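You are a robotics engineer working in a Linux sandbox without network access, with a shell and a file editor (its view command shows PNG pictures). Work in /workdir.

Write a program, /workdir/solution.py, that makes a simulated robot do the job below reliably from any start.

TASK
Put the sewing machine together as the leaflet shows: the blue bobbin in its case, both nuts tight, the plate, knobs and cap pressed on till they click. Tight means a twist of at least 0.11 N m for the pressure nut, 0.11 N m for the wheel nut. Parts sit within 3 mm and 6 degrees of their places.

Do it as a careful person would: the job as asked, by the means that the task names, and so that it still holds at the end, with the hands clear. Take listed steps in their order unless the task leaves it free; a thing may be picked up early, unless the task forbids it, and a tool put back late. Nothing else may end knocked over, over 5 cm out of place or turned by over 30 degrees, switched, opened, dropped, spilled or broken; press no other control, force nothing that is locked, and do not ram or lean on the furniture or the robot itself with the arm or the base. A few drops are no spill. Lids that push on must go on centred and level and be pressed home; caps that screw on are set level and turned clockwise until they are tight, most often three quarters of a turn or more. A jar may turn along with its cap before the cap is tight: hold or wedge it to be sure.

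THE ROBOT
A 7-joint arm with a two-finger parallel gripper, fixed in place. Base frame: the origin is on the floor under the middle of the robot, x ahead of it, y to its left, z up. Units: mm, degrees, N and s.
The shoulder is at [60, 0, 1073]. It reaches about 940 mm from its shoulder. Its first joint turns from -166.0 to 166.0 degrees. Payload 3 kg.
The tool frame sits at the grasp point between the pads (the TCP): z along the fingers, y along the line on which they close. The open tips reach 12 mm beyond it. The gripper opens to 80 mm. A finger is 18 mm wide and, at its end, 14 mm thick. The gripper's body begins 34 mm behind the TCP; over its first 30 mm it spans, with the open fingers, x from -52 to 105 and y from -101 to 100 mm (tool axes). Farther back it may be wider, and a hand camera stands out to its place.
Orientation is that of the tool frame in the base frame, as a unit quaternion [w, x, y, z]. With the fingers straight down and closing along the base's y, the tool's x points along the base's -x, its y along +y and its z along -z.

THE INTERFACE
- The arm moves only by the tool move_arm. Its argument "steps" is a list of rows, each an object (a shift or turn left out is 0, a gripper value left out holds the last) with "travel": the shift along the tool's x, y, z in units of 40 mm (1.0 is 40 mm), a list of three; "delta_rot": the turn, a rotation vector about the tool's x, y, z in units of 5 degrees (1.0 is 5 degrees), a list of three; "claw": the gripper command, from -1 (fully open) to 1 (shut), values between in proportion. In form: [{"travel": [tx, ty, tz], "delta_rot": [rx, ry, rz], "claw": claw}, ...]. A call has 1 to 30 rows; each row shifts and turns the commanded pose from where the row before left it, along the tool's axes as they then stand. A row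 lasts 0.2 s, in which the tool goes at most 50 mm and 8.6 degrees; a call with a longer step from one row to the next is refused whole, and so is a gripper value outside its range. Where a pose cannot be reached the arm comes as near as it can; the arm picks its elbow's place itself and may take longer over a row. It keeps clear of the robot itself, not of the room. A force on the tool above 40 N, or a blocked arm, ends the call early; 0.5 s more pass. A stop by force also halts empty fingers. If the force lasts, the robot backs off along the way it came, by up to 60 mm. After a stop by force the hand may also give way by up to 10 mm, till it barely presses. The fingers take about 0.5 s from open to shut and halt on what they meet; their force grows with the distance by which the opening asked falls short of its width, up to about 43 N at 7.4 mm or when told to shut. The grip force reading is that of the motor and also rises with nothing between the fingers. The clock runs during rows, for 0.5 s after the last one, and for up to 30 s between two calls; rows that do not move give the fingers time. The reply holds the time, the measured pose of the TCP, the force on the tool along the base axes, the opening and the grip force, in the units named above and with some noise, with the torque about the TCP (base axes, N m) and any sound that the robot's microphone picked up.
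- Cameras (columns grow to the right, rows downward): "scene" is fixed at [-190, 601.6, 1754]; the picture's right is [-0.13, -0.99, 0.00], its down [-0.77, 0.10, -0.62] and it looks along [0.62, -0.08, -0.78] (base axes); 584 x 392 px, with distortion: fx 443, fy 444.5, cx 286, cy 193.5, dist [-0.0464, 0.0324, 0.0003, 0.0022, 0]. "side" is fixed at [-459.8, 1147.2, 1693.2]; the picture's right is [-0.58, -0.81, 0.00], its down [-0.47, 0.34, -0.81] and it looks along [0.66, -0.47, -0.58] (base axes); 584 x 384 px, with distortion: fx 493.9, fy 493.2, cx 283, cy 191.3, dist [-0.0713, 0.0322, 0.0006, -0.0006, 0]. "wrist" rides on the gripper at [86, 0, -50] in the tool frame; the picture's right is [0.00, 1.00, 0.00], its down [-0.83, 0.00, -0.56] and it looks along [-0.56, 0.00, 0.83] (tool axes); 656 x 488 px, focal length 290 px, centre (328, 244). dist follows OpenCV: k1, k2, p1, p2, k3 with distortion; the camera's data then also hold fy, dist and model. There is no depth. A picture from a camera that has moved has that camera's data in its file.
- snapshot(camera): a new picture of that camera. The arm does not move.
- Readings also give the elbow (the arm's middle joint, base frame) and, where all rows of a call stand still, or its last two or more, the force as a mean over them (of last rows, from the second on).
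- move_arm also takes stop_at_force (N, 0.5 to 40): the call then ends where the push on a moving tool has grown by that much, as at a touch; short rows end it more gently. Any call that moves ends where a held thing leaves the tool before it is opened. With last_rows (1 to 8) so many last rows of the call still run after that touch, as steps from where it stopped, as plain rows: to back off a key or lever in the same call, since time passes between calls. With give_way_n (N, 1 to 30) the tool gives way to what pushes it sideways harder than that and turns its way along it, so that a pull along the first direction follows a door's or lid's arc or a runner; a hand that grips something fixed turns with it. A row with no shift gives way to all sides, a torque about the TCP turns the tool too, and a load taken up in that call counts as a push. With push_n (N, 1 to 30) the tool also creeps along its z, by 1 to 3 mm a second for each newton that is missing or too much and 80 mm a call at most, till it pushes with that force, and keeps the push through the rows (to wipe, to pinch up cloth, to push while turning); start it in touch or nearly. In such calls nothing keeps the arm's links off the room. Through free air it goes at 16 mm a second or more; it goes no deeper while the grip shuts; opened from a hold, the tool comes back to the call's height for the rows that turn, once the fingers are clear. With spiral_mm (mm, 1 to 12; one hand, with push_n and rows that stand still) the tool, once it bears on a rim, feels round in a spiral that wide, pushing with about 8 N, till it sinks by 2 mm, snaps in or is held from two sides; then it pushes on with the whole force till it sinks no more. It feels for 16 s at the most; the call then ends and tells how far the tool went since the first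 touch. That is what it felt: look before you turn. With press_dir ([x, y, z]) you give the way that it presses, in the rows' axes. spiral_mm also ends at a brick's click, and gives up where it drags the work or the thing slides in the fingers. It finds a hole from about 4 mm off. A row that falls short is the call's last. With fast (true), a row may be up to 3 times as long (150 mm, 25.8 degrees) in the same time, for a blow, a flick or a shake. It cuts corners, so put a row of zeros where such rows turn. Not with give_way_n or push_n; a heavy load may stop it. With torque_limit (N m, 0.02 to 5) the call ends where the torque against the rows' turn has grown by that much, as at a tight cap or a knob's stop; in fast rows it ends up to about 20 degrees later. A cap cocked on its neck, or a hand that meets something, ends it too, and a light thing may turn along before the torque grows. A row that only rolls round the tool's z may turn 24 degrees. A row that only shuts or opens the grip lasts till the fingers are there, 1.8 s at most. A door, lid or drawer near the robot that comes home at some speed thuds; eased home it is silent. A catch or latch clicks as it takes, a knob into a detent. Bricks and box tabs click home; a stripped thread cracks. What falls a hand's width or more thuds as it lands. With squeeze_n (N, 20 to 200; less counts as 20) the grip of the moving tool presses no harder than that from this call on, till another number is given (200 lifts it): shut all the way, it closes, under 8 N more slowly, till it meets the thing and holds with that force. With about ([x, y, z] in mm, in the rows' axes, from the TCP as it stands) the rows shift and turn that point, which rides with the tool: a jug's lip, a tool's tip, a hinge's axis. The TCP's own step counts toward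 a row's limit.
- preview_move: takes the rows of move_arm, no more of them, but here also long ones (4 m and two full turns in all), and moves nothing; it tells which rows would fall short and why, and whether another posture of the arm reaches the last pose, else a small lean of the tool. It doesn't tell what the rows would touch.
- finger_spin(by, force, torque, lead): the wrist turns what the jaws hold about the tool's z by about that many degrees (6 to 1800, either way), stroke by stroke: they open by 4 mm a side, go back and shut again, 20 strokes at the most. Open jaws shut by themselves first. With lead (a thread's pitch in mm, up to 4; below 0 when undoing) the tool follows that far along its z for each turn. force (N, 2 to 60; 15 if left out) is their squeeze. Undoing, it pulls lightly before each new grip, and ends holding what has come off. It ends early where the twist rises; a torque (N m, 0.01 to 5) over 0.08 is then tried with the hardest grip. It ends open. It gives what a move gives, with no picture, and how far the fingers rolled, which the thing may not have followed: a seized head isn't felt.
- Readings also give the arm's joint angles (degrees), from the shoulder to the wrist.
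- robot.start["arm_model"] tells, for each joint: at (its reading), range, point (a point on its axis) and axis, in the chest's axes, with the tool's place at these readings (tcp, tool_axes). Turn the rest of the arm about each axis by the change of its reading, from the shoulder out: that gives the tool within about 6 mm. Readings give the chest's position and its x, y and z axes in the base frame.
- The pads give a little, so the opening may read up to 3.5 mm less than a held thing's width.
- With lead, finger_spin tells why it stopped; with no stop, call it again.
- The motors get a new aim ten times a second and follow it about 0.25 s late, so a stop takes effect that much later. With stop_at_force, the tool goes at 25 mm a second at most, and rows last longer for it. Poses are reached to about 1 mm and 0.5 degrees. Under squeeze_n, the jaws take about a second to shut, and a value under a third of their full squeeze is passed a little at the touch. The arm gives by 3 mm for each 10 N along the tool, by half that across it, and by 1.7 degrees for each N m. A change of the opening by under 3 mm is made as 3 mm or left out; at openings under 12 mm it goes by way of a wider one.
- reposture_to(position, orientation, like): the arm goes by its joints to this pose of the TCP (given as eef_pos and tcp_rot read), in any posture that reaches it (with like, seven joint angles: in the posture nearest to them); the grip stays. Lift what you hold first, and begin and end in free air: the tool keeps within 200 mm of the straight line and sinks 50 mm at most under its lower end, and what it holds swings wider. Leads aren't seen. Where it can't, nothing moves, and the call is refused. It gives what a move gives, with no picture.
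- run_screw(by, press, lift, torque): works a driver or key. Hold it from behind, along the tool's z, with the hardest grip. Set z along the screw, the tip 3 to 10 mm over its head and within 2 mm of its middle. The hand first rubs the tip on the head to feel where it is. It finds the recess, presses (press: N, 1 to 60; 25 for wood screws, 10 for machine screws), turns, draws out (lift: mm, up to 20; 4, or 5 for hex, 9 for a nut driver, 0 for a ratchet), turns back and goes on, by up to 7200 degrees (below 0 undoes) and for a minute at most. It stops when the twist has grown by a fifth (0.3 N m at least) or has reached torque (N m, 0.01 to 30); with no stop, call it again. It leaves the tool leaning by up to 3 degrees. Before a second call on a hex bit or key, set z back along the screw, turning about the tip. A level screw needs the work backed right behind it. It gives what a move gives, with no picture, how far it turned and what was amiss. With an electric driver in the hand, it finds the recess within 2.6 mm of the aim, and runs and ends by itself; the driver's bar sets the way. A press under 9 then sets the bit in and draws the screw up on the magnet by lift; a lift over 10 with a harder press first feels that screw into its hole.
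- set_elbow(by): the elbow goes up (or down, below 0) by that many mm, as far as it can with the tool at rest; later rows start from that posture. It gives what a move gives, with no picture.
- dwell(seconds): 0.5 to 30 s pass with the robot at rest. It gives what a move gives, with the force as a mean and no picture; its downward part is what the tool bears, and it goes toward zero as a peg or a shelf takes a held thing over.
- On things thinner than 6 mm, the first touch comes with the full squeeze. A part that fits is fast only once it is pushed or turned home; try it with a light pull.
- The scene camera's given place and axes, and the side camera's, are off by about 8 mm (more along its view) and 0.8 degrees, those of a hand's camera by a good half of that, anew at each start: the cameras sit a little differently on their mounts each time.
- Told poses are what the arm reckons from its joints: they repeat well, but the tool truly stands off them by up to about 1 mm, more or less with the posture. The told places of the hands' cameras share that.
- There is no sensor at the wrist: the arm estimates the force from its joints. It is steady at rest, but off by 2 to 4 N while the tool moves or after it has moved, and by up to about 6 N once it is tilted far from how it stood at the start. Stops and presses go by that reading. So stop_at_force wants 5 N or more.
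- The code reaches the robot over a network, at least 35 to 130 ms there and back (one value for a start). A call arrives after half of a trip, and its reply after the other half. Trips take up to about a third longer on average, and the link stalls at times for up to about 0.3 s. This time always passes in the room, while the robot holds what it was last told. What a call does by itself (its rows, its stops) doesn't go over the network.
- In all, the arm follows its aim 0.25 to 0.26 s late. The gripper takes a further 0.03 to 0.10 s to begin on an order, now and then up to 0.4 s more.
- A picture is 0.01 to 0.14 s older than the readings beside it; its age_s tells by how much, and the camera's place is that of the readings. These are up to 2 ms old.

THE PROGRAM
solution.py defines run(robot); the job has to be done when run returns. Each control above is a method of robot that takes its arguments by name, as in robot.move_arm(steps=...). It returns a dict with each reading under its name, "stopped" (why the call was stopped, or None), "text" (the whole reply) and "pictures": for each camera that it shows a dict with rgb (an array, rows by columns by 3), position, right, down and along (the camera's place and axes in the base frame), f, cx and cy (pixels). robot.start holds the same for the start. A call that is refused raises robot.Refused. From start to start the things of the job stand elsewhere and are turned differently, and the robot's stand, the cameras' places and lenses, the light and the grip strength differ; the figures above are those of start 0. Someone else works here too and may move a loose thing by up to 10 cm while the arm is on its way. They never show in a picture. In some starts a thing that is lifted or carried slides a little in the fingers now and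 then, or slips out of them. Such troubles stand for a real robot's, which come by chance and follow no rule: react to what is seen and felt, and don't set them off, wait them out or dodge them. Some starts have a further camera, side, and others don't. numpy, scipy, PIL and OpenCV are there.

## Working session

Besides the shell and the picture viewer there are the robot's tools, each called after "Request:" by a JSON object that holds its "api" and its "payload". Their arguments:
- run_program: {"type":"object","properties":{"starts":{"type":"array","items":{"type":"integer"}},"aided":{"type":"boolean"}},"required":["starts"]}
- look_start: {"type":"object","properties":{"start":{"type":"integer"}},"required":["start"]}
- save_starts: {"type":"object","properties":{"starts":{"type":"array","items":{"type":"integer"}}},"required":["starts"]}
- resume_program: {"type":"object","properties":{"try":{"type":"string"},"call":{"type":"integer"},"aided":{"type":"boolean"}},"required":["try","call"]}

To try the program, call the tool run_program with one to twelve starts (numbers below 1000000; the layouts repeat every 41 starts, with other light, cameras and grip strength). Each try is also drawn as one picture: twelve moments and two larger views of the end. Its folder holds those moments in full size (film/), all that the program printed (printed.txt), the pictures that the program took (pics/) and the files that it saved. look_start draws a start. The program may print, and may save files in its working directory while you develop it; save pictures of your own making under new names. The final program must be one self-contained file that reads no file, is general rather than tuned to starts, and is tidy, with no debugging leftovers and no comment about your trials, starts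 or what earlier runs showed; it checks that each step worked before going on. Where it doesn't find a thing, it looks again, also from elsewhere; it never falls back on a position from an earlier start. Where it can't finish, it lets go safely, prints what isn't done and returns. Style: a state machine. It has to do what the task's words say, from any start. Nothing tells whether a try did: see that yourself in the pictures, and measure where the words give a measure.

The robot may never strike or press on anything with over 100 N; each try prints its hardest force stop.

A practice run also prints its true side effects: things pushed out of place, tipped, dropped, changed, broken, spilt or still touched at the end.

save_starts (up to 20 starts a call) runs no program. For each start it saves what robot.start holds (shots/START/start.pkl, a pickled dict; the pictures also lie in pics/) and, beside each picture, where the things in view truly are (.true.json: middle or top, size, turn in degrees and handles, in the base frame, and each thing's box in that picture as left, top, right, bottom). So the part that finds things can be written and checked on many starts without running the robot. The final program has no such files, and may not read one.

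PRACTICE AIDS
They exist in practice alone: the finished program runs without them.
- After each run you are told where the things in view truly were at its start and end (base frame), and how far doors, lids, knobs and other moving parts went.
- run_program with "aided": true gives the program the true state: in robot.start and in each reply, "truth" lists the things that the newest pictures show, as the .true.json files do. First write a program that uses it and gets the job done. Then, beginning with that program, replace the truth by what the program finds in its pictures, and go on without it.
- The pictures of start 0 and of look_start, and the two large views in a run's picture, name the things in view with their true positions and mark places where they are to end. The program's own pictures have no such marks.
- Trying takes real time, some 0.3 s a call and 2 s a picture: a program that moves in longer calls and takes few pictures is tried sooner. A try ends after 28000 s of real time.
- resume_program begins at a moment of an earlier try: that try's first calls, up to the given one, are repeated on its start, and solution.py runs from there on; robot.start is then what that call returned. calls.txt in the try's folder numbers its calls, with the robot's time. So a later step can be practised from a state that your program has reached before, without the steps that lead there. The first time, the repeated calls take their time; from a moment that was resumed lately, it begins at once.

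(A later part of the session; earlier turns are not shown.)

```bash
cd /workdir; cat src/d_arm.py src/e_view.py src/f_machine.py
```

```text
# ---------------------------------------------------------------- the arm

def legs(a, b):
    """In how many calls to go from one posture to another, so that the arm keeps to the line between them."""
    return np.ceil(np.abs((b - a) / (40, 30, 40, 40, 60, 60, 150)).max(-1) + 1e-6)


def cheapest_path(nodes, risk, roomy):
    """The postures, by their numbers, through which to get from the first to the second; or None."""
    seconds = 0.65 * legs(nodes[:, None], nodes) + np.abs(nodes[:, None] - nodes).max(-1) / 40
    queue, reached = [(0.0, 0.0, True, [0])], set()
    while queue:
        estimate, cost, weighed, path = heappop(queue)
        if path[-1] in reached:
            continue
        a, b = nodes[path[-2:][0]], nodes[path[-1]]
        q = np.linspace(a, b, int(np.abs((b - a) * (1, 1, 1, 1, 0.5, 0.5, 0.3)).max() / 2.5) + 4)
        if not weighed:
            extra = risk(q)
            heappush(queue, (estimate + extra, cost + extra, True, path))
        elif len(path) == 1 or all(roomy(q[k::4]).all() for k in (2, 0, 1, 3)):
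            if path[-1] == 1:
                return path
            reached.add(path[-1])
            for node in set(range(len(nodes))) - reached:
                further = cost + seconds[path[-1], node]
                heappush(queue, (further + 1.5 * seconds[node, 1] * (node != 1), further, False, path + [node]))
    return None


class Arm:
    """Moves the arm, keeps track of the pose it was told, and steers round the obstacles."""

    def __init__(self, robot):
        self.robot = robot
        self.reading = robot.start
        self.origin = np.eye(4)
        self.kinematics = Kinematics(robot.start, self.origin)
        self.aim = self.tool
        self.unload()
        self.sounds = []
        self.dice = np.random.default_rng(0)

    def unload(self):
        self.load = np.zeros((0, 4))    # balls round what the hand holds
        self.lever = np.zeros(3)        # the direction in which its weight must not pull

    def work_in(self, origin):
        self.aim = inv(origin) @ self.origin @ self.aim
        self.origin = origin
        self.kinematics = Kinematics(self.robot.start, origin)

    @property
    def tool(self):
        w, x, y, z = self.reading["tcp_rot"]
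        return inv(self.origin) @ pose(self.reading["eef_pos"], Rotation.from_quat([x, y, z, w]).as_matrix())

    @property
    def joints(self):
        return np.array(self.reading["joint angles"])

    @property
    def opening(self):
        return self.reading["grip_width"]

    @property
    def force(self):
        return np.array(self.reading["ft_force"]) @ self.origin[:3, :3]

    @property
    def torque(self):
        return np.array(self.reading["ft_torque"]) @ self.origin[:3, :3]

    def note(self, reply):
        """Keep a reply's readings and sounds; tells why the call was stopped, if it was."""
        self.reading = reply
        self.sounds += re.findall(r"[a-z]+", str(reply.get("heard") or ""))
        return reply["stopped"]

    def send(self, rows, **options):
        return self.note(self.robot.move_arm(steps=rows, **options))

    def glide(self, *goals, pace=20.0, swing=6.0, **options):
        """Go through the poses in straight lines, by `pace` mm a row; tells why it stopped, if it did."""
        stations = [self.aim]
        for goal in goals:
            start = stations[-1]
            whole = inv(start) @ goal
            count = int(np.ceil(max(norm(whole[:3, 3]) / pace, norm(turn_of(whole)) / swing, 1e-6)))
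            stations += [between(start, goal, k / count) for k in range(1, count + 1)]
        for first in range(0, len(stations) - 1, 30):
            leg = np.array(stations[first:first + 31])
            steps = inv(leg[:-1]) @ leg[1:]
            rows = [{"travel": (step[:3, 3] / 40).tolist(), "delta_rot": (turn_of(step) / 5).tolist()} for step in steps]
            stopped = self.send(rows, **options)
            self.aim = self.nearest_on(leg) if stopped else leg[-1]
            if stopped:
                return stopped
        return None

    def nearest_on(self, stations):
        """A stopped call leaves the commanded pose on its line, as far along as the tool got."""
        line = np.array([between(a, b, share) for a, b in zip(stations, stations[1:]) for share in np.linspace(0, 1, 21)])
        off = inv(line) @ self.tool
        distance = np.hypot(norm(off[:, :3, 3], axis=1), norm(turn_of(off), axis=1))
        return line[distance.argmin()] if distance.min() < 3 else self.tool

    def open_to(self, width):
        self.send([{"claw": float(np.clip(1 - width / 40, -1, 1))}])

    def shut(self, squeeze=200):
        self.send([{"claw": 1.0}, {}], squeeze_n=squeeze)

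    def gaps(self, q, obstacles):
        """How much room the arm, the hand and its load have in each posture."""
        tools = self.kinematics.forward(q)
        balls = np.vstack([HAND, fingers(self.opening), self.load])
        return np.minimum(self.kinematics.arm_gap(q, obstacles), tool_gap(tools, balls, obstacles))

    def waypoints(self, ends, scatter):
        """Postures over and in front of the straight way between two, with the load's lever level."""
        grid = lattice(np.linspace(0, 1, 6), (0, -90, -180), (0, 50, 110, 190, 300))
        seeds = ends[0] + grid[:, :1] * (ends[1] - ends[0]) + self.dice.normal(0, scatter, (len(grid), 7))
        goals, places = self.kinematics.forward(seeds), self.kinematics.forward(ends)[:, :3, 3]
        goals[:, :3, 3] = places[0] + grid[:, :1] * (places[1] - places[0]) + grid * (0, 1, 1)
        lever = goals[:, :3, :3] @ self.lever
        levelling = unit(np.cross(Z, lever) + 1e-9) * np.arcsin(lever[:, 2:])
        goals[:, :3, :3] = Rotation.from_rotvec(levelling).as_matrix() @ goals[:, :3, :3]
        q = self.kinematics.solve(goals, seeds, rounds=10)[0]
        return np.clip(q, self.kinematics.low + 10, self.kinematics.high - 10)

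    def route(self, end, obstacles):
        """Postures that lead to `end` on straight lines in joint space: quickly, and with room to spare."""
        ends = np.array([self.joints, end])
        places, room = self.kinematics.forward(ends)[:, :3, 3], self.gaps(ends, obstacles)

        def roomy(q):
            away = norm(self.kinematics.forward(q)[:, None, :3, 3] - places, axis=2)
            return self.gaps(q, obstacles) >= np.minimum((np.minimum(room * 0.7, room - 1) + away * 0.15).min(1), 35)

        def risk(q):
            """In seconds: a load is to be carried low, over the table and with no pull on its lever."""
            tools = self.kinematics.forward(q)
            high, out = tools[:, 2, 3].max() - places[:, 2].max(), TABLE_FRONT + 50 - tools[:, 1, 3].min()
            pull = np.abs(tools[:, 2, :3] @ self.lever).max() - 0.45
            return np.maximum([high / 80, out / 25, pull * 40], 0).sum() if len(self.load) else 0

        nodes = ends
        for scatter in (0, 10, 20, 35):
            more = self.waypoints(ends, scatter)
            nodes = np.vstack([nodes, more[roomy(more)]])
            path = cheapest_path(nodes, risk, roomy)
            if path:
                return nodes[path[1:]]
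        raise Trouble("no free way for the arm")

    def travel(self, goal, q, obstacles):
        """Go to the pose `goal` in the posture q."""
        here = self.joints
        for corner in self.route(q, obstacles):
            for station in np.linspace(here, corner, int(legs(here, corner)) + 1)[1:]:
                self.reposture(goal if np.allclose(station, q) else self.kinematics.forward(station)[0], station)
            here = corner

    def reposture(self, goal, q, splits=2):
        in_base = self.origin @ goal
        x, y, z, w = Rotation.from_matrix(in_base[:3, :3]).as_quat().tolist()
        try:
            stopped = self.note(self.robot.reposture_to(position=in_base[:3, 3].tolist(), orientation=[w, x, y, z],
                                                        like=q.tolist()))
        except self.robot.Refused:
            if not splits:
                raise
            halfway = (self.joints + q) / 2
            self.reposture(self.kinematics.forward(halfway)[0], halfway, splits - 1)
            return self.reposture(goal, q, splits - 1)
        self.aim = self.tool if stopped else goal
        if stopped:
            raise Trouble(f"the arm was stopped on its way: {stopped}")

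# ---------------------------------------------------------------- pictures

def told_pose(picture):
    return pose(picture["position"], square(np.column_stack([picture[k] for k in ("right", "down", "along")])))


class View:
    """A picture, and the pose of the camera that took it."""

    def __init__(self, picture, tcp=None, opening=80.0):
        self.rgb = picture["rgb"].astype(np.float32)
        self.focal = np.array([picture["f"], picture.get("fy", picture["f"])])
        self.centre = np.array([picture["cx"], picture["cy"]], float)
        self.bend = np.array(picture.get("dist", np.zeros(5)), float)
        self.told = self.pose = told_pose(picture)
        self.tcp = tcp
        self.opening = opening
        self.tool = None
        self.earlier = None     # a view from the same place before any part was moved

    @property
    def eye(self):
        return self.pose[:3, 3]

    def project(self, points):
        local = (np.asarray(points, float) - self.eye) @ self.pose[:3, :3]
        flat = local[..., :2] / np.maximum(local[..., 2:], 1e-3)
        if self.bend.any():
            square_radius = np.minimum((flat ** 2).sum(-1, keepdims=True), 1)
            flat = flat * (1 + square_radius * (self.bend[0] + square_radius * self.bend[1]))
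        return np.clip(flat * self.focal + self.centre, -1e4, 1e4)

    def on_level(self, pixel, z):
        """Where the ray through a pixel meets the level z, or None."""
        flat = (np.asarray(pixel) - self.centre) / self.focal
        ray = self.pose[:3, :3] @ (*flat / (1 + self.bend[0] * flat @ flat), 1)
        reach = (z - self.eye[2]) / ray[2]
        return self.eye + ray * reach if 0 < reach < 2500 else None

    def shows(self, points, margin=2):
        pixels = self.project(points)
        return ((pixels > margin) & (pixels < np.array(self.rgb.shape[1::-1]) - 1 - margin)).all(-1)

    def sees(self, points, solids=()):
        """Whether the points are in the picture, and hidden neither by the hand nor by the solids."""
        seen = self.shows(points)
        for solid in (*solids, *hand_solids(self.tool, self.opening)):
            seen &= ~solid.hides(self.eye, points)
        return seen

    @cached_property
    def tones(self):
        """The redness, blueness and lightness at each pixel, as logarithms."""
        r, g, b = np.moveaxis(np.log(cv2.GaussianBlur(self.rgb, (0, 0), 0.7) + 10), -1, 0)
        return np.stack([r - g, b - g, g], -1)

    @cached_property
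    def slopes(self):
        """The colour gradients' products xx, xy and yy at each pixel."""
        soft = cv2.GaussianBlur(np.sqrt(self.rgb + 8) * 22, (0, 0), 0.6)
        dx, dy = (cv2.Scharr(soft, cv2.CV_32F, *order, scale=1 / 32) for order in ((1, 0), (0, 1)))
        return np.dstack([(dx * dx).sum(2), (dx * dy).sum(2), (dy * dy).sum(2)])

    def read(self, points, image=None):
        """The colours, or the values of a map of the picture, that are seen at the points."""
        return sample(self.rgb if image is None else image, self.project(points))


def hand_solids(tool, opening):
    spans = ((9.5, 7.5, 2, 11), (11, 13, -15, 8), (12, 22, -31, 10))
    body = Solid(tool @ pose(Z * -45), (31, 105, 14))
    return [body] + [Solid(tool @ pose((0, side * (opening / 2 + thick - 0.5), z)), (wide, thick, long))
                     for side in (-1, 1) for wide, thick, z, long in spans]


def sample(image, pixels):
    flat = pixels.reshape(-1, 2).astype(np.float32)
    rows = np.vstack([flat, np.zeros((256 - len(flat) % 256, 2), np.float32)]).reshape(-1, 256, 2)
    values = cv2.remap(image, rows, None, cv2.INTER_LINEAR).reshape((-1,) + image.shape[2:])
    return values[:len(flat)].reshape(pixels.shape[:-1] + image.shape[2:])


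def level_grid(x0, x1, y0, y1, z, step):
    x, y = np.meshgrid(np.arange(x0, x1 + step / 2, step), np.arange(y0, y1 + step / 2, step))
    return np.stack([x, y, np.full(x.shape, float(z))], -1)


def summit(before, at, after):
    """Where a parabola through three values has its top, from the middle one."""
    return (before - after) / (2 * np.minimum(before - 2 * at + after, -1e-9))


class Lens:
    """How the wrist camera sits on the hand; `error` is what has been found to differ from the told values."""

    def __init__(self, picture, tool):
        self.mount = inv(tool) @ told_pose(picture)
        self.error = np.zeros(9)

    def in_tool(self, error=None):
        error = self.error if error is None else error
        return self.mount @ pose(error[:3]) @ turn(error[3:6])

    def settle(self, view, origin, error=None):
        """Give a view its pose, and that of the tool, in the frame `origin`."""
        error = self.error if error is None else error
        axes = turn(error[6:])[:3, :3] @ view.told[:3, :3] @ self.mount[:3, :3].T
        view.tool = inv(origin) @ pose(view.tcp, axes)
        view.pose = view.tool @ self.in_tool(error)
        return view

    def tool_for(self, eye, target, up):
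        """The tool pose from which the camera looks at a target."""
        ahead = unit(np.subtract(target, eye))
        return aimed(eye, ahead, np.cross(ahead, up)) @ inv(self.in_tool())


# ---------------------------------------------------------------- finding the machine

TABLE_HEIGHT = 730.0
FELT = np.array([24, 0, 227.7])
DIAMONDS = lattice(-107.4 + 15.2 * np.arange(19), (-67, 67), (55.2,))
PAD_CORNERS = lattice((9,), (-49.2, 49.2), (9.45,))
GOLD_SPOTS = lattice(np.linspace(-100, 165, 12), (-70, 70), (55,))
BLACK_SPOTS = np.vstack([lattice(np.linspace(-175, 175, 9), (-45, 45), (55,)),
                         lattice((-80, -10, 50, 90, 140), (0,), (195,)), lattice((-180, -135), (-75, 75), (55,))])
WOOD_SPOTS = np.vstack([lattice(np.linspace(-190, 190, 10), (-96, 96), (27,)),
                        lattice((-201, 201), (-70, -25, 25, 70), (27,))])
TABLE_SPOTS = np.vstack([lattice(np.linspace(-200, 200, 9), (-125, 125), (0,)),
                         lattice((-230, 230), (-80, -25, 25, 80), (0,))])


def felt_places(view, z):
    """The red patches of about the size of the felt under the reel pin."""
    r, g, b = np.moveaxis(cv2.GaussianBlur(view.rgb, (0, 0), 0.8), 2, 0)
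    red = (r - g > 0.13 * r + 6) & (b > 0.8 * g) & (r > b + 8)
    count, _, stats, middles = cv2.connectedComponentsWithStats(red.astype(np.uint8))
    for k in range(1, count):
        place = view.on_level(middles[k], z)
        if place is not None and stats[k, 4] >= 6:
            if 12 < max(stats[k, 2:4]) * norm(place - view.eye) / view.focal[0] < 60:
                yield place


def spot_machine(view, shoulder):
    """How well a view (in the base frame) shows the machine with its front to the robot, and its rough pose."""
    r, g, b = np.moveaxis(cv2.GaussianBlur(view.rgb, (0, 0), 1), 2, 0)
    light = (r + g + b) / 3 + 12
    looks = ((GOLD_SPOTS, ((r + g) / 2 - b) / light * 4 * (r > 0.98 * g)),
             (BLACK_SPOTS, (105 - light) / 35 * (np.abs(g - r) < 14)),
             (WOOD_SPOTS, (r - g) / light * 7), (TABLE_SPOTS, (g - r) / light * 9 * (light > 60)))
    looks = [(spots, np.clip(image, 0, 1)) for spots, image in looks]
    turns = np.array([turn(Z * yaw) @ pose(-FELT) for yaw in range(-180, 180, 2)])
    best = 0.0, None
    for felt in felt_places(view, TABLE_HEIGHT + FELT[2]):
        frames = pose(felt) @ turns
        score = (((shoulder - frames[:, :3, 3]) * frames[:, :3, 1]).sum(1) < -250).astype(float)
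        for spots, image in looks:
            points = spots @ frames[:, :3, :3].transpose(0, 2, 1) + frames[:, None, :3, 3]
            score *= (view.read(points, image).mean(1) + 0.03) ** 0.25
        if score.max() > best[0]:
            best = score.max(), frames[score.argmax()]
    return best


def diamonds_in(view, lost):
    """Which gold diamonds a view shows, and at which pixels, if the machine is lost "far", "near" or not at all."""
    grid = level_grid(-160, 220, -120, 120, 55.2, 0.5)
    stamp = level_grid(-7, 7, -6, 6, 0, 0.5)
    stamp = cv2.GaussianBlur((np.abs(stamp) @ (1 / 5.5, 1 / 4, 0) < 1).astype(np.float32), (0, 0), 1.6)
    match = cv2.matchTemplate(view.read(grid, view.rgb[..., 0] - view.rgb[..., 2]), stamp, cv2.TM_CCOEFF_NORMED)
    corner = grid[12, 14]
    cells = (DIAMONDS - corner)[:, :2] * 2
    if lost:
        felts = [place for place in felt_places(view, FELT[2]) if norm(place - FELT) < 35]
        felt = min(felts, key=lambda place: norm(place - FELT), default=FELT) if lost == "far" else FELT
        turned = np.array([carry(turn(Z * yaw), DIAMONDS - FELT) + felt for yaw in np.arange(-5, 5.1, 0.25)])
        shifts = lattice(np.arange(-6, 6.1), np.arange(-10, 10.1), (0,))
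        guesses = ((turned[:, None] + shifts[None, :, None] - corner)[..., :2] * 2).reshape(-1, len(DIAMONDS), 2)
        cells = guesses[(sample(np.maximum(match, 0), guesses) ** 3).sum(1).argmax()]
    found, places = [], []
    for k, (i, j) in enumerate(np.round(cells).astype(int)):
        patch = match[max(j - 6, 0):j + 7, max(i - 6, 0):i + 7]
        if patch.shape != (13, 13):
            continue
        v, u = np.unravel_index(patch.argmax(), patch.shape)
        if patch[v, u] > 0.8 and 0 < u < 12 and 0 < v < 12:
            cell = i + u - 6 + summit(*patch[v, u - 1:u + 2]), j + v - 6 + summit(*patch[v - 1:v + 2, u]), 0
            place = corner + np.array(cell) / 2
            if view.shows(place + lattice((-7, 7), (-6, 6), (0,))).all():
                found.append(k)
                places.append(place)
    return np.array(found, int), view.project(np.reshape(places, (-1, 3)))


def pad_corners_in(views):
    """The pixels at which the views show the outer corners of the open fingers' dark pads."""
    run = np.arange(-5, 5.01, 0.1)
    corners = []
    for corner in PAD_CORNERS:
        outward = Y * np.sign(corner[1])
        for way, aside, offsets in ((outward, Z, np.arange(-11, -4.0)), (Z, outward, np.arange(-6, -2.0))):
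            points = corner + run[:, None] * way + offsets[:, None, None] * aside
            light = np.median([view.read(carry(view.tool, points)) for view in views], 0).mean((0, 2))
            rise = np.gradient(light)
            weight = np.maximum(rise - rise.max() / 2, 0)
            corner = corner + way * (weight @ run) / (weight.sum() + 1e-9)
        corners.append(corner)
    return views[0].project(carry(views[0].tool, corners))


def calibrate(views, lens, origin):
    """Fit the camera's mount, and the machine's pose that it gives, to the diamonds and the open fingers."""
    def moved(x):
        return origin @ pose(x[9:12]) @ turn(Z * x[12])

    def misfit(x):
        misses = [lens.settle(view, moved(x), x[:9]).project(DIAMONDS[which]) - pixels for view, which, pixels in seen]
        if corners is not None:
            misses += 10 * [seen[0][0].project(carry(seen[0][0].tool, PAD_CORNERS)) - corners]
        return np.concatenate([np.concatenate(misses).ravel(), x[:9] / np.repeat((5, 0.5, 0.1), 3) * 0.6])

    x = np.concatenate([lens.error, np.zeros(4)])
    for lost in ("far", None):
        seen = [(view, *diamonds_in(lens.settle(view, moved(x), x[:9]), lost)) for view in views]
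        seen = [sight for sight in seen if len(sight[1]) >= 5]
        if len(seen) <= len(views) // 2:
            raise Trouble("the pattern on the machine's bed is not seen")
        corners = None if lost or len(seen) < 3 else pad_corners_in(views)
        fit = least_squares(misfit, x, loss="soft_l1", f_scale=0.3)
        x = fit.x
    if np.quantile(np.abs(fit.fun[:-9]), 0.8) > 0.7:
        raise Trouble("the pictures of the machine do not agree")
    lens.error = x[:9]
    for view in views:
        lens.settle(view, moved(x))
    return moved(x)


def machine_in(view):
    """The machine's pose by one view, in the frame in which it was last at the origin; None if it is not there."""
    which, pixels = diamonds_in(view, lost="near")
    if len(which) < 10:
        return None

    def frame(x):
        return pose((x[0], x[1], 0)) @ turn(Z * x[2])

    fit = least_squares(lambda x: (view.project(carry(frame(x), DIAMONDS[which])) - pixels).ravel(), np.zeros(3),
                        loss="soft_l1", f_scale=0.3)
    return frame(fit.x) if np.quantile(np.abs(fit.fun), 0.8) < 0.7 else None
```

```bash
cd /workdir; cat src/g_outline.py src/h_finder.py src/i_plan.py
```

```text
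# ---------------------------------------------------------------- fitting a part's outline

# Circles as radius, height and the side from which they are seen; then the flank's radius and heights.
RINGS = {
    "bobbin case": ([(17.2, 15.7, "all"), (12.8, 16, "all"), (17.4, 1.5, "near")], (17.5, 2, 15)),
    "wound bobbin": ([(10.5, 11.4, "all"), (3, 11.5, "all"), (9.8, 0.8, "near")], (9.8, 1, 8)),
    "presser spring": ([(6.4, 19.2, "far"), (6.4, 0.8, "near")], (6.4, 1, 19)),
    "pressure nut": ([(11.4, 13.1, "far"), (10.6, 14, "near"), (3.3, 13.3, "all"), (11.4, 1, "near")], (11.4, 1, 13)),
    "stitch knob": ([(18.8, 20.2, "all"), (17.2, 22, "all")], (18.8, 1, 20)),
    "tension knob": ([(13.8, 18.2, "all"), (12.2, 20, "all")], (13.8, 1, 18)),
    "hand wheel": ([(43, 14, "all"), (16.2, 35.5, "all"), (6.3, 35.5, "all")], (16.2, 16, 35)),
    "wheel nut": ([(15.8, 15.2, "all"), (14, 17, "all")], (15.8, 1, 15)),
    "empty bobbin": ([(10.5, 11.4, "all"), (3, 11.5, "all"), (10.5, 0.3, "near")], None),
    "thread reel": ([(15.5, 43.8, "all"), (3.3, 44, "all"), (14.4, 2, "near")], (14.4, 3, 38)),
    "reel cap": ([(12.9, 13.2, "all"), (11.2, 15, "all"), (12.9, 0.5, "near")], (12.9, 1, 13)),
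}
# The circles of those parts whose underside looks different, with heights as when upside down.
UNDERSIDES = {
    "bobbin case": [(17.4, 16, "all"), (17.4, 0.5, "near")],
    "pressure nut": [(11.4, 14, "all"), (3.3, 14, "all"), (11.4, 1, "near")],
    "stitch knob": [(18.8, 22, "all"), (4.3, 22, "all"), (18.8, 2, "near")],
    "tension knob": [(13.8, 20, "all"), (4.3, 20, "all"), (13.8, 2, "near")],
    "hand wheel": [(52, 33, "all"), (43, 34, "all"), (6.3, 36, "all")],
    "wheel nut": [(15.8, 17, "all"), (6.3, 17, "all"), (15.8, 2, "near")],
    "reel cap": [(12.9, 15, "all"), (3.3, 15, "all"), (12.9, 2, "near")],
}


def outline(part, eye):
    """Points on the edges that an eye sees of a part, and the edges' directions, all in the part's frame."""
    if part is PLATE:
        t = np.linspace(-0.85, 0.85, 14)
        runs = [(lattice(30 * t, (-28, 28), (2.5,)), X), (lattice((-30, 30), 28 * t, (2.5,)), Y),
                (lattice((-4.5, 4.5), 13 * t[::2], (16,)), Y), (lattice(4.5 * t[::4], (-13, 13), (16,)), X)]
    else:
        rings, flank = RINGS[part.name]
        if eye[2] < part.height / 2:
            rings = [(radius, part.height - z, side) for radius, z, side in UNDERSIDES.get(part.name, rings)]
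        runs = []
        for radius, z, side in rings:
            angle = np.linspace(0, 2 * np.pi, int(20 + 2.5 * radius), endpoint=False)
            out = np.column_stack([np.cos(angle), np.sin(angle), 0 * angle])
            facing = out @ eye - radius
            out = out[{"all": np.full(len(out), True), "near": facing > 10, "far": facing < 20}[side]]
            runs.append((out * radius + Z * z, np.cross(Z, out)))
        away = norm(eye[:2])
        if flank and away > 2.5 * flank[0]:
            for side in (-1, 1):
                out = carry(turn(Z * side * np.degrees(np.arccos(flank[0] / away))), eye * (1, 1, 0)) / away
                runs.append((out * flank[0] + lattice((0,), (0,), np.arange(flank[1], flank[2], 2.0)), Z))
    return np.vstack([points for points, _ in runs]), np.vstack([points * 0 + along for points, along in runs])


def edge_scores(view, points, directions, frames):
    """For each frame, how well edges in the picture run along the outline, from 0 to 1."""
    axes, places = frames[:, :3, :3].transpose(0, 2, 1), frames[:, None, :3, 3]
    pixels = view.project(points @ axes + places)
    tx, ty = np.moveaxis(unit(view.project((points + directions * 0.2) @ axes + places) - pixels + 1e-9), -1, 0)
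    xx, xy, yy = np.moveaxis(sample(view.slopes, pixels), -1, 0)
    along = tx * tx * xx + 2 * tx * ty * xy + ty * ty * yy
    across = np.sqrt(np.maximum(xx + yy - 3 * along, 0))
    return (across / (across + 14)).mean(1)


def fit_outline(views, part, T, freedom, solids=(), step=1.0):
    """The pose near T at which a part's outline fits the views best, and how well: NaN if it is hidden.

    `freedom` tells how far to search along and about the part's x, y and z.
    """
    def changed(changes):
        frames = np.tile(np.eye(4), (len(changes), 1, 1))
        frames[:, :3, 3] = changes[:, :3] + part.middle
        frames[:, :3, :3] = Rotation.from_rotvec(changes[:, 3:], degrees=True).as_matrix()
        return T @ frames @ pose(-part.middle)

    freedom = np.array(freedom, float)
    steps = np.where(freedom > 0, step * np.repeat((1, 50 / max(part.radius, 14)), 3), 0)
    spans = [np.arange(-(far // by), far // by + 1) * by if by else (0.0,) for far, by in zip(freedom, steps)]
    best, found, score = np.zeros(6), T, np.nan
    for _ in range(4):
        changes = best + lattice(*spans)
        frames = changed(changes)
        scores, weight = np.zeros(len(frames)), 0
        for view in views:
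            points, directions = outline(part, carry(inv(found), view.eye))
            seen = view.sees(carry(found, points), solids)
            if seen.sum() >= 12:
                chunks = np.array_split(frames, len(frames) // 2000 + 1)
                scores += seen.sum() * np.concatenate([edge_scores(view, points[seen], directions[seen], c) for c in chunks])
                weight += seen.sum()
        if not weight:
            break
        best, found, score = changes[scores.argmax()], frames[scores.argmax()], scores.max() / weight
        steps = steps / 2.5
        spans = [np.arange(-2, 3) * by if by else (0.0,) for by in steps]
    return found, score


def level_freedom(part, T, reach, spin=8):
    """The freedom of a part that rests at T to slide on what it rests on."""
    if slant_of(T) == 90:
        return 0, reach, reach, spin, 0, 0
    return reach, reach, 0, 0, 0, spin * (part is PLATE)


# ---------------------------------------------------------------- finding the loose parts

# Radius and height at which the top is read; the top's and the flank's redness, blueness and
# lightness, as logarithms against those of the table.
COLOURS = {
    "bobbin case": (15, 16, (0.12, 0.10, -0.62), (0.00, 0.01, -1.28)),
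    "wound bobbin": (6.5, 11.5, (0.15, 0.08, 0.05), (-0.15, 0.38, -1.30)),
    "cover plate": (21, 3, (0.14, 0.09, 0.03), None),
    "presser spring": (5.5, 19, (0.08, 0.07, -0.35), (0.04, 0.05, -0.75)),
    "pressure nut": (7, 14, (0.36, -0.75, -0.04), (0.19, -0.72, -0.80)),
    "stitch knob": (12, 22, (0.21, -0.02, 0.26), (0.13, -0.08, -0.43)),
    "tension knob": (9, 20, (0.90, 0.07, -0.73), (0.62, -0.03, -1.33)),
    "hand wheel": (30, 12, (0.17, 0.09, -1.38), None),
    "wheel nut": (10, 17, (0.15, 0.06, -0.12), (0.01, 0.00, -0.35)),
    "empty bobbin": (6.5, 11.5, (0.14, 0.09, 0.05), (0.11, 0.08, -0.37)),
    "thread reel": (9.5, 44, (0.19, 0.05, 0.33), (-0.28, 0.57, -0.98)),
    "reel cap": (8, 15, (0.18, 0.06, 0.28), (0.12, 0.02, -0.29)),
}
SCREENS = MACHINE + [LEAFLET_BOARD]


def open_ground(points, level):
    """Whether the points lie over those parts of the table, or of the bed, on which loose things can rest."""
    free = np.all([solid.distance(points) > 5 for solid in SCREENS if solid.top > level + 1], 0)
    return free & supports(points, level, 3) & (norm(points[..., :2] - WELL, axis=-1) > 24)


@lru_cache(maxsize=32)
def against_table(view):
    """The picture's tones less those of the table in it, or None if it does not show that."""
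    points = level_grid(-570, 570, TABLE_FRONT, -TABLE_FRONT, 1, 12).reshape(-1, 3)
    points = points[open_ground(points, 0) & view.sees(points, SCREENS)]
    return view.tones - np.median(view.read(points, view.tones), 0) if len(points) > 20 else None


def oddness(views, points, screens, level=0):
    """How unlike the ground the points look in the view where they do least: about 1 on a thing, NaN if unseen.

    The table is plain; the patterned bed is compared with an earlier view from the same place.
    """
    least = np.full(len(points), np.nan)
    for view in views:
        if against_table(view) is not None and (view.earlier or not level):
            asked = np.flatnonzero(view.shows(points) & ~(least < 0.5))
            seen = asked[view.sees(points[asked], screens)]
            if level:
                seen = seen[view.earlier.sees(points[seen])]
                odd = (view.read(points[seen], view.tones) - view.earlier.read(points[seen], view.earlier.tones)) / (0.12, 0.12, 0.3)
            else:
                odd = view.read(points[seen], against_table(view)) / (0.09, 0.09, 0.7)
            least[seen] = np.fmin(least[seen], norm(odd, axis=-1))
    return least


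def blobs(views, screens, level=0):
    """The middle and the radius of each thing that the views show on the table or on the bed."""
    points = level_grid(-570, 570, TABLE_FRONT, -TABLE_FRONT, level + 6, 2)
    ground = open_ground(points, level)
    odd = np.zeros(ground.shape, np.float32)
    odd[ground] = np.nan_to_num(oddness(views, points[ground], screens, level))
    found = cv2.GaussianBlur(np.minimum(odd, 1.5), (0, 0), 1) > 0.75
    depth = cv2.GaussianBlur(cv2.distanceTransform(found.astype(np.uint8), cv2.DIST_L2, 5), (0, 0), 0.6) * 2
    things = []
    while depth.max() > 2.2 and len(things) < 30:
        cell = np.unravel_index(depth.argmax(), depth.shape)
        things.append((points[cell] - Z * 6, depth[cell]))
        depth[norm(points - points[cell], axis=-1) < 1.4 * depth[cell] + 9] = 0
    return things


def could_be(part, radius):
    """Whether a blob of this radius can be the part."""
    return 0.45 * min(part.radius, part.height) - 2 < radius < 1.3 * part.radius + 8


def likeness(views, part, T, screens):
    """How like the part the colours at this pose are: 0.8 to 1 for the part itself, and 0.8 if there is no telling."""
    radius, height, top, flank = COLOURS[part.name]
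    readings = [], []
    for view in views:
        near = CIRCLE[CIRCLE @ unit(carry(inv(T), view.eye)) > 0.3]
        rings = CIRCLE * radius + Z * height, near * part.radius * 0.93 + Z * part.height * 0.4
        for reading, ring in zip(readings, rings):
            points = carry(T, ring)
            points = points[view.sees(points, screens)]
            if against_table(view) is not None and len(points) > 3:
                reading.append(np.median(view.read(points, against_table(view)), 0))
    misses = [(np.median(reading, 0) - wanted) / (np.abs(wanted) * (0.3, 0.3, 0) + (0.07, 0.07, 0.5))
              for reading, wanted in zip(readings, (top, flank)) if reading and wanted]
    return 1 / (1 + (np.mean(norm(misses, axis=1)) if misses and T[2, 2] > 0.9 else 1) ** 2 / 4)


def seeing(views, place, screens):
    """The three views that show a place from nearest."""
    views = [view for view in views if view.sees(place[None] + Z * 8, screens)[0]]
    return sorted(views, key=lambda view: norm(view.eye - place))[:3]


def find_parts(views, parts, screens):
    """The poses of those of the parts that the views show standing on the table."""
    things = blobs(views, screens)
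    poses, scores = {}, np.zeros((len(things), len(parts)))
    for (i, (place, radius)), (k, part) in product(enumerate(things), enumerate(parts)):
        if could_be(part, radius):
            near, reach = seeing(views, place, screens), 6 + part.height / 4 + part.radius / 6
            poses[i, k], score = fit_outline(near, part, pose(place), level_freedom(part, np.eye(4), reach, 90), screens, 1.5)
            scores[i, k] = np.nan_to_num(score) * likeness(near, part, poses[i, k], screens)
    pairs = zip(*linear_sum_assignment(scores ** 2, maximize=True))
    return {parts[k]: poses[i, k] for i, k in pairs if scores[i, k] > 0.3}


def stance(views, part, place, screens, fallen):
    """How well a part fits the views near a place, and its pose; if it may have fallen, in any way that it can rest."""
    ways = [resting(part, 0)]
    if fallen and part not in REVERSIBLE:
        ways.append(resting(part, 180))
    if fallen and part is not PLATE:
        ways += [turn(Z * yaw) @ resting(part, 90) for yaw in range(0, 180 if part in REVERSIBLE else 360, 15)]
    fits = []
    for way in ways:
        freedom = level_freedom(part, way, 8 + part.height / 4 + part.radius / 6, 90 if part is PLATE else 6)
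        T, score = fit_outline(views, part, pose(place) @ way, freedom, screens, 1.5)
        fits.append((np.nan_to_num(score), T))
    return max(fits, key=lambda fit: fit[0])


def identify(views, place, radius, parts, missing, screens):
    """Which of the parts a blob is most like, how much, and its pose."""
    fits = [(0, None, None)]
    for part in parts:
        if could_be(part, radius):
            score, T = stance(views, part, place, screens, part in missing)
            fits.append((score * likeness(views, part, T, screens), part, T))
    return max(fits, key=lambda fit: fit[0])


def suspects(views, missing, screens):
    """The places and radii of the blobs that look something like a missing part, the likeliest first."""
    found = []
    for level in (0, BED_HEIGHT):
        for place, radius in blobs(views, screens, level):
            score, part, T = identify(seeing(views, place, screens), place, radius, missing, missing, screens)
            if score > 0.25:
                found.append((score, carry(T, part.middle) * (1, 1, 0) + Z * level, radius))
    return [suspect[1:] for suspect in sorted(found, key=lambda suspect: -suspect[0])]


# ---------------------------------------------------------------- planning grips

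HOVER = 55.0        # over a grip on the table
STANDOFF = 40.0     # from where a part meets the machine
SLACK = 14.0        # by which the fingers open wider than a part
CAMERA = np.array([86.0, 0, -50])
STROKES = (45, 30, 20)  # to either side, of a leaning hand that turns a nut
YAWS = np.arange(0, 360, 15)
FINE_YAWS = np.arange(0, 360, 5)
PLAIN_PINCHES = lattice((0, 15, 30, 45, 55), (0,), (0,), (0,), (16,))
TIGHT_PINCHES = lattice((0, 12, 15, 18, 21, 25, 30, 35, 40, 48), (0, 3, -3, 6, -6), (0, 13, -13, 25, -25), (0, -4), (10, 4))
# The hand's lean as it takes a fallen part, and how far it swings before setting it down.
RIGHTING = ((-30, 80), (50, -80), (-22, 74), (42, -74))
SHIFTING = ((0, 0), (25, 0), (-20, 0), (45, 0))


@dataclass
class Way:
    """Tool poses to go through; the arm travels to the first one in the posture `joints`."""
    cost: float
    track: np.ndarray
    joints: np.ndarray


@dataclass
class Grip:
    way: Way
    hold: np.ndarray    # the part in the tool's frame
    width: float
    opening: float
    mount: Way = None   # to its seat, if it can be mounted from this grip
    slant: float = 0.0  # at which it is otherwise to be set down


def is_axial(hold):
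    """Whether a part is held along the tool's z."""
    return hold[2, 2] < -0.99


def on_its_axis(part, T):
    """Whether a part at T is on its post or over its seat."""
    local = inv(part.seat) @ T
    return norm(local[:2, 3]) < 4 and local[2, 2] > 0.95


class Planner:
    """Knows where the parts are, and finds ways for the arm among them."""

    def __init__(self, arm):
        self.arm = arm
        self.loose = {}
        self.mounted = []

    def solids(self, but=None, margin=0):
        poses = {**self.loose, **{part: part.seat for part in self.mounted}}
        return [solid for part, T in poses.items() if part is not but for solid in solids_of(part, T, margin)]

    def obstacles(self, but=None):
        return MACHINE + ROOM + self.solids(but)

    def best_way(self, tracks, balls, obstacles, least=2.5, extra=0.0, near=None):
        """The easiest of the tracks (tracks x poses) on which the balls keep `least` from the obstacles, or None.

        `near` is the posture at the other end of a carry, which should be short.
        """
        tracks, room = np.array(tracks), np.full(len(tracks), np.inf)
        free = np.flatnonzero(self.arm.kinematics.within_reach(tracks).all(1))
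        for tools in tracks.swapaxes(0, 1)[::-1]:
            if len(free):
                room[free] = np.min([room[free], tool_gap(tools[free], balls, obstacles), tool_gap(tools[free], HAND, [TABLE])], 0)
                free = free[room[free] > least]
        if not len(free):
            return None
        index, q, cost = self.arm.kinematics.follow(tracks[free], obstacles + [TABLE])
        if not len(index):
            return None
        index = free[index]
        cost = cost + (np.maximum(15 - room[index], 0) / 6) ** 2 + np.broadcast_to(extra, len(tracks))[index]
        cost += np.abs(q - self.arm.joints).max(1) / 200 if near is None else np.abs(q - near).max(1) / 70
        return Way(cost.min(), tracks[index[cost.argmin()]], q[cost.argmin()])

    def table_way(self, T, hold, opening, yaws, obstacles, near=None):
        """Down to a part that rests at T, or is to rest there, with a view of it if that can be had."""
        goals = T @ np.array([turn(Z * yaw) for yaw in yaws]) @ inv(hold)
        tracks = np.array([pose(Z * height) for height in (HOVER, 25, 0)]) @ goals[:, None]
        eyes = tracks[..., :3, :3] @ CAMERA + tracks[..., :3, 3]
        hidden = np.any([solid.hides(T[:3, 3] + Z * 6, eyes) for solid in obstacles], 0)
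        balls = np.vstack([HAND, fingers(opening) - (0, 0, 2, 0)])
        return self.best_way(tracks, balls, obstacles, extra=hidden @ (2.0, 0, 1.0), near=near)

    def seat_way(self, part, hold, near=None):
        """Along a part's axis to its seat; best with no weight pulling it round between the pads."""
        stations = [(part.entry + STANDOFF, 0), (part.entry, 0), (part.rest if part.fixing == "drop" else 0, 0)]
        strokes = (0,)
        if part.fixing == "screw" and not is_axial(hold):
            strokes = STROKES
            stations += [(0, share) for share in (-0.5, -1, -0.5, 0, 0.5, 1)]
        yaws = (180,) if part in (CASE, BLUE_BOBBIN, PLATE) else YAWS
        tracks = np.array([[part.seat @ pose(Z * height) @ turn(Z * (yaw + share * stroke)) @ inv(hold)
                            for height, share in stations] for stroke in strokes for yaw in yaws])
        pull = (tracks[:, 0] @ hold)[:, 2, 0] ** 2 * (12 if part is WHEEL else 0.5)
        shortness = np.repeat(np.arange(len(strokes)) * 1.5, len(yaws))
        return self.best_way(tracks, HAND, self.obstacles(part), extra=shortness + pull, near=near)

    def direct_grip(self, part, T, obstacles):
        """The best grip from which a part that stands at T can be mounted, or None."""
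        best, least = None, np.inf
        for rank, lean in enumerate(part.leans):
            hold, opening = inv(grip_pose(part, lean)), part.width + SLACK
            mount = rank < least and self.seat_way(part, hold)
            way = mount and self.table_way(T, hold, opening, (0, 180) if part is PLATE else YAWS, obstacles, mount.joints)
            if way and way.cost + mount.cost + rank < least:
                best, least = Grip(way, hold, part.width, opening, mount), way.cost + mount.cost + rank
        return best

    def odd_grip(self, part, T, obstacles):
        """A grip by which a part that stands at T can at least be taken to a handier place, or None."""
        takes = [(part.width, 0)] + [(HANDLE_THICKNESS, 90)] * (part is PLATE)
        best, least = None, np.inf
        for pinches, yaws, slack in ((PLAIN_PINCHES, YAWS, SLACK), (TIGHT_PINCHES, FINE_YAWS, 8)):
            for (lean, tilt, aside, ahead, depth), (width, across) in product(pinches, takes):
                opening = width + slack + 2 * abs(aside)
                rank = lean / 30 + abs(tilt) / 10 + abs(aside) / 25 + abs(ahead) / 8 + 4 / depth
                poses = rank < least and opening <= 80 and pinch(part, width, opening, lean, tilt, aside, ahead, depth)
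                if poses:
                    grip, squared = turn(Z * across) @ poses
                    way = self.table_way(T, inv(grip), opening, (0, 180) if part is PLATE else yaws, obstacles)
                    if way and way.cost + rank < least:
                        best, least = Grip(way, inv(squared), width, opening), way.cost + rank
            if least < 7:
                break
        return best

    def fallen_grip(self, part, T, obstacles, moves):
        """A grip on a part that lies on its side or upside down, for one of the moves, or None."""
        if part in (PLATE, WHEEL) and slant_of(T) == 180:
            return None
        best, least = None, np.inf
        place = T @ inv(resting(part, slant_of(T)))
        for rank, (lean, swing) in enumerate(moves):
            for side in (np.sign(swing),) if swing else (1, -1):
                slant = side * slant_of(T)
                grip = turning_grip(part, slant + lean, (slant, slant - swing))
                yaws = YAWS if abs(slant) == 180 else (90 - 90 * side,)
                way = self.table_way(place, inv(resting(part, slant) @ grip), part.width + SLACK, yaws, obstacles)
                if way and way.cost + rank < least:
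                    best, least = Grip(way, inv(grip), part.width, part.width + SLACK, slant=slant - swing), way.cost + rank
        return best

    def seat_grip(self, part, T):
        """A grip on a part that is on its post but not yet fast, or None."""
        height = (inv(part.seat) @ T)[2, 3]
        for lean in part.leans if part.fixing != "drop" or height > part.rest - 1 else ():
            hold = inv(grip_pose(part, lean))
            mount = self.seat_way(part, hold)
            if mount:
                track = [pose(part.seat[:3, 2] * (stop - part.entry)) @ mount.track[1]
                         for stop in (part.entry + STANDOFF, height + 20, height)]
                return Grip(Way(mount.cost, np.array(track), mount.joints), hold, part.width, part.width + 8, mount)
        return None

    def best_grip(self, part, T, obstacles):
        """A grip that gets a part at T mounted, or a quarter turn nearer to upright."""
        return self.fallen_grip(part, T, obstacles, RIGHTING) if slant_of(T) else self.direct_grip(part, T, obstacles)

    def any_grip(self, part, T, obstacles):
        """A grip by which a part at T can at least be moved."""
        return self.fallen_grip(part, T, obstacles, SHIFTING) if slant_of(T) else self.odd_grip(part, T, obstacles)

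    def next_grip(self, part):
        """The grip that brings a loose part furthest toward its seat, or None."""
        T, obstacles = self.loose[part], self.obstacles(part)
        if on_its_axis(part, T):
            return self.seat_grip(part, T)
        grip = self.best_grip(part, T, obstacles) or self.any_grip(part, T, obstacles)
        if grip and grip.mount:
            grip.mount = self.seat_way(part, grip.hold, grip.way.joints)
        return grip

    def neighbours(self, part):
        """The loose parts round one, the nearest first."""
        away = {other: norm(T[:3, 3] - self.loose[part][:3, 3]) - other.radius for other, T in self.loose.items()}
        return sorted((other for other in away if other is not part and away[other] < 120), key=away.get)

    def shut_in_by_wheel(self):
        """The loose parts that will be hard to get at once the wheel is on."""
        wheel = solids_of(WHEEL, WHEEL.seat) + solids_of(WHEEL_NUT, WHEEL_NUT.seat)
        return [part for part, T in self.loose.items() if part is not WHEEL and norm(T[:2, 3] - WHEEL.seat[:2, 3]) < 260
                and not self.best_grip(part, T, MACHINE + ROOM + wheel)]

    def handy_place(self, part, hold, grip):
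        """A way to set a held part down where it is easy to take."""
        obstacles = self.obstacles(part)
        later = obstacles + solids_of(WHEEL, WHEEL.seat) * (PARTS.index(part) > PARTS.index(WHEEL))
        hold, settled = hold @ inv(resting(part, grip.slant)), resting(part, abs(90 * round(grip.slant / 90)))
        spots = lattice(np.arange(-420, 421, 20), np.arange(TABLE_FRONT + 45 + part.radius, 1, 15), (10,))
        room = np.min([solid.distance(spots) for solid in obstacles], 0) - part.radius
        reach, far = (norm((spots - point)[:, :2], axis=1) for point in (self.arm.kinematics.shoulder, self.arm.aim[:3, 3]))
        safety = np.minimum(room, 60) + np.minimum(spots[:, 1] - TABLE_FRONT, 90) / 2
        score = np.where(room > 20, safety - np.abs(reach - 520) / 8 - far / 8, -np.inf)
        turns = [YAWS]
        if part is PLATE or slant_of(settled) == 90:
            turns = [(yaw, yaw + 180) for yaw in (90, 60, 120, 30, 150, 0)]
        for _ in range(20):
            if np.isfinite(score.max()):
                spot = spots[score.argmax()] * (1, 1, 0)
                score[norm(spots - spot, axis=1) < 55] = -np.inf
                for yaws in turns:
                    way = self.table_way(pose(spot), hold, grip.width + SLACK, yaws, obstacles, self.arm.joints)
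                    if way and self.best_grip(part, way.track[-1] @ hold @ turn(Z * 180 * (grip.slant < 0)) @ settled, later):
                        return way
        raise Trouble("there is no free place to set it down")
```

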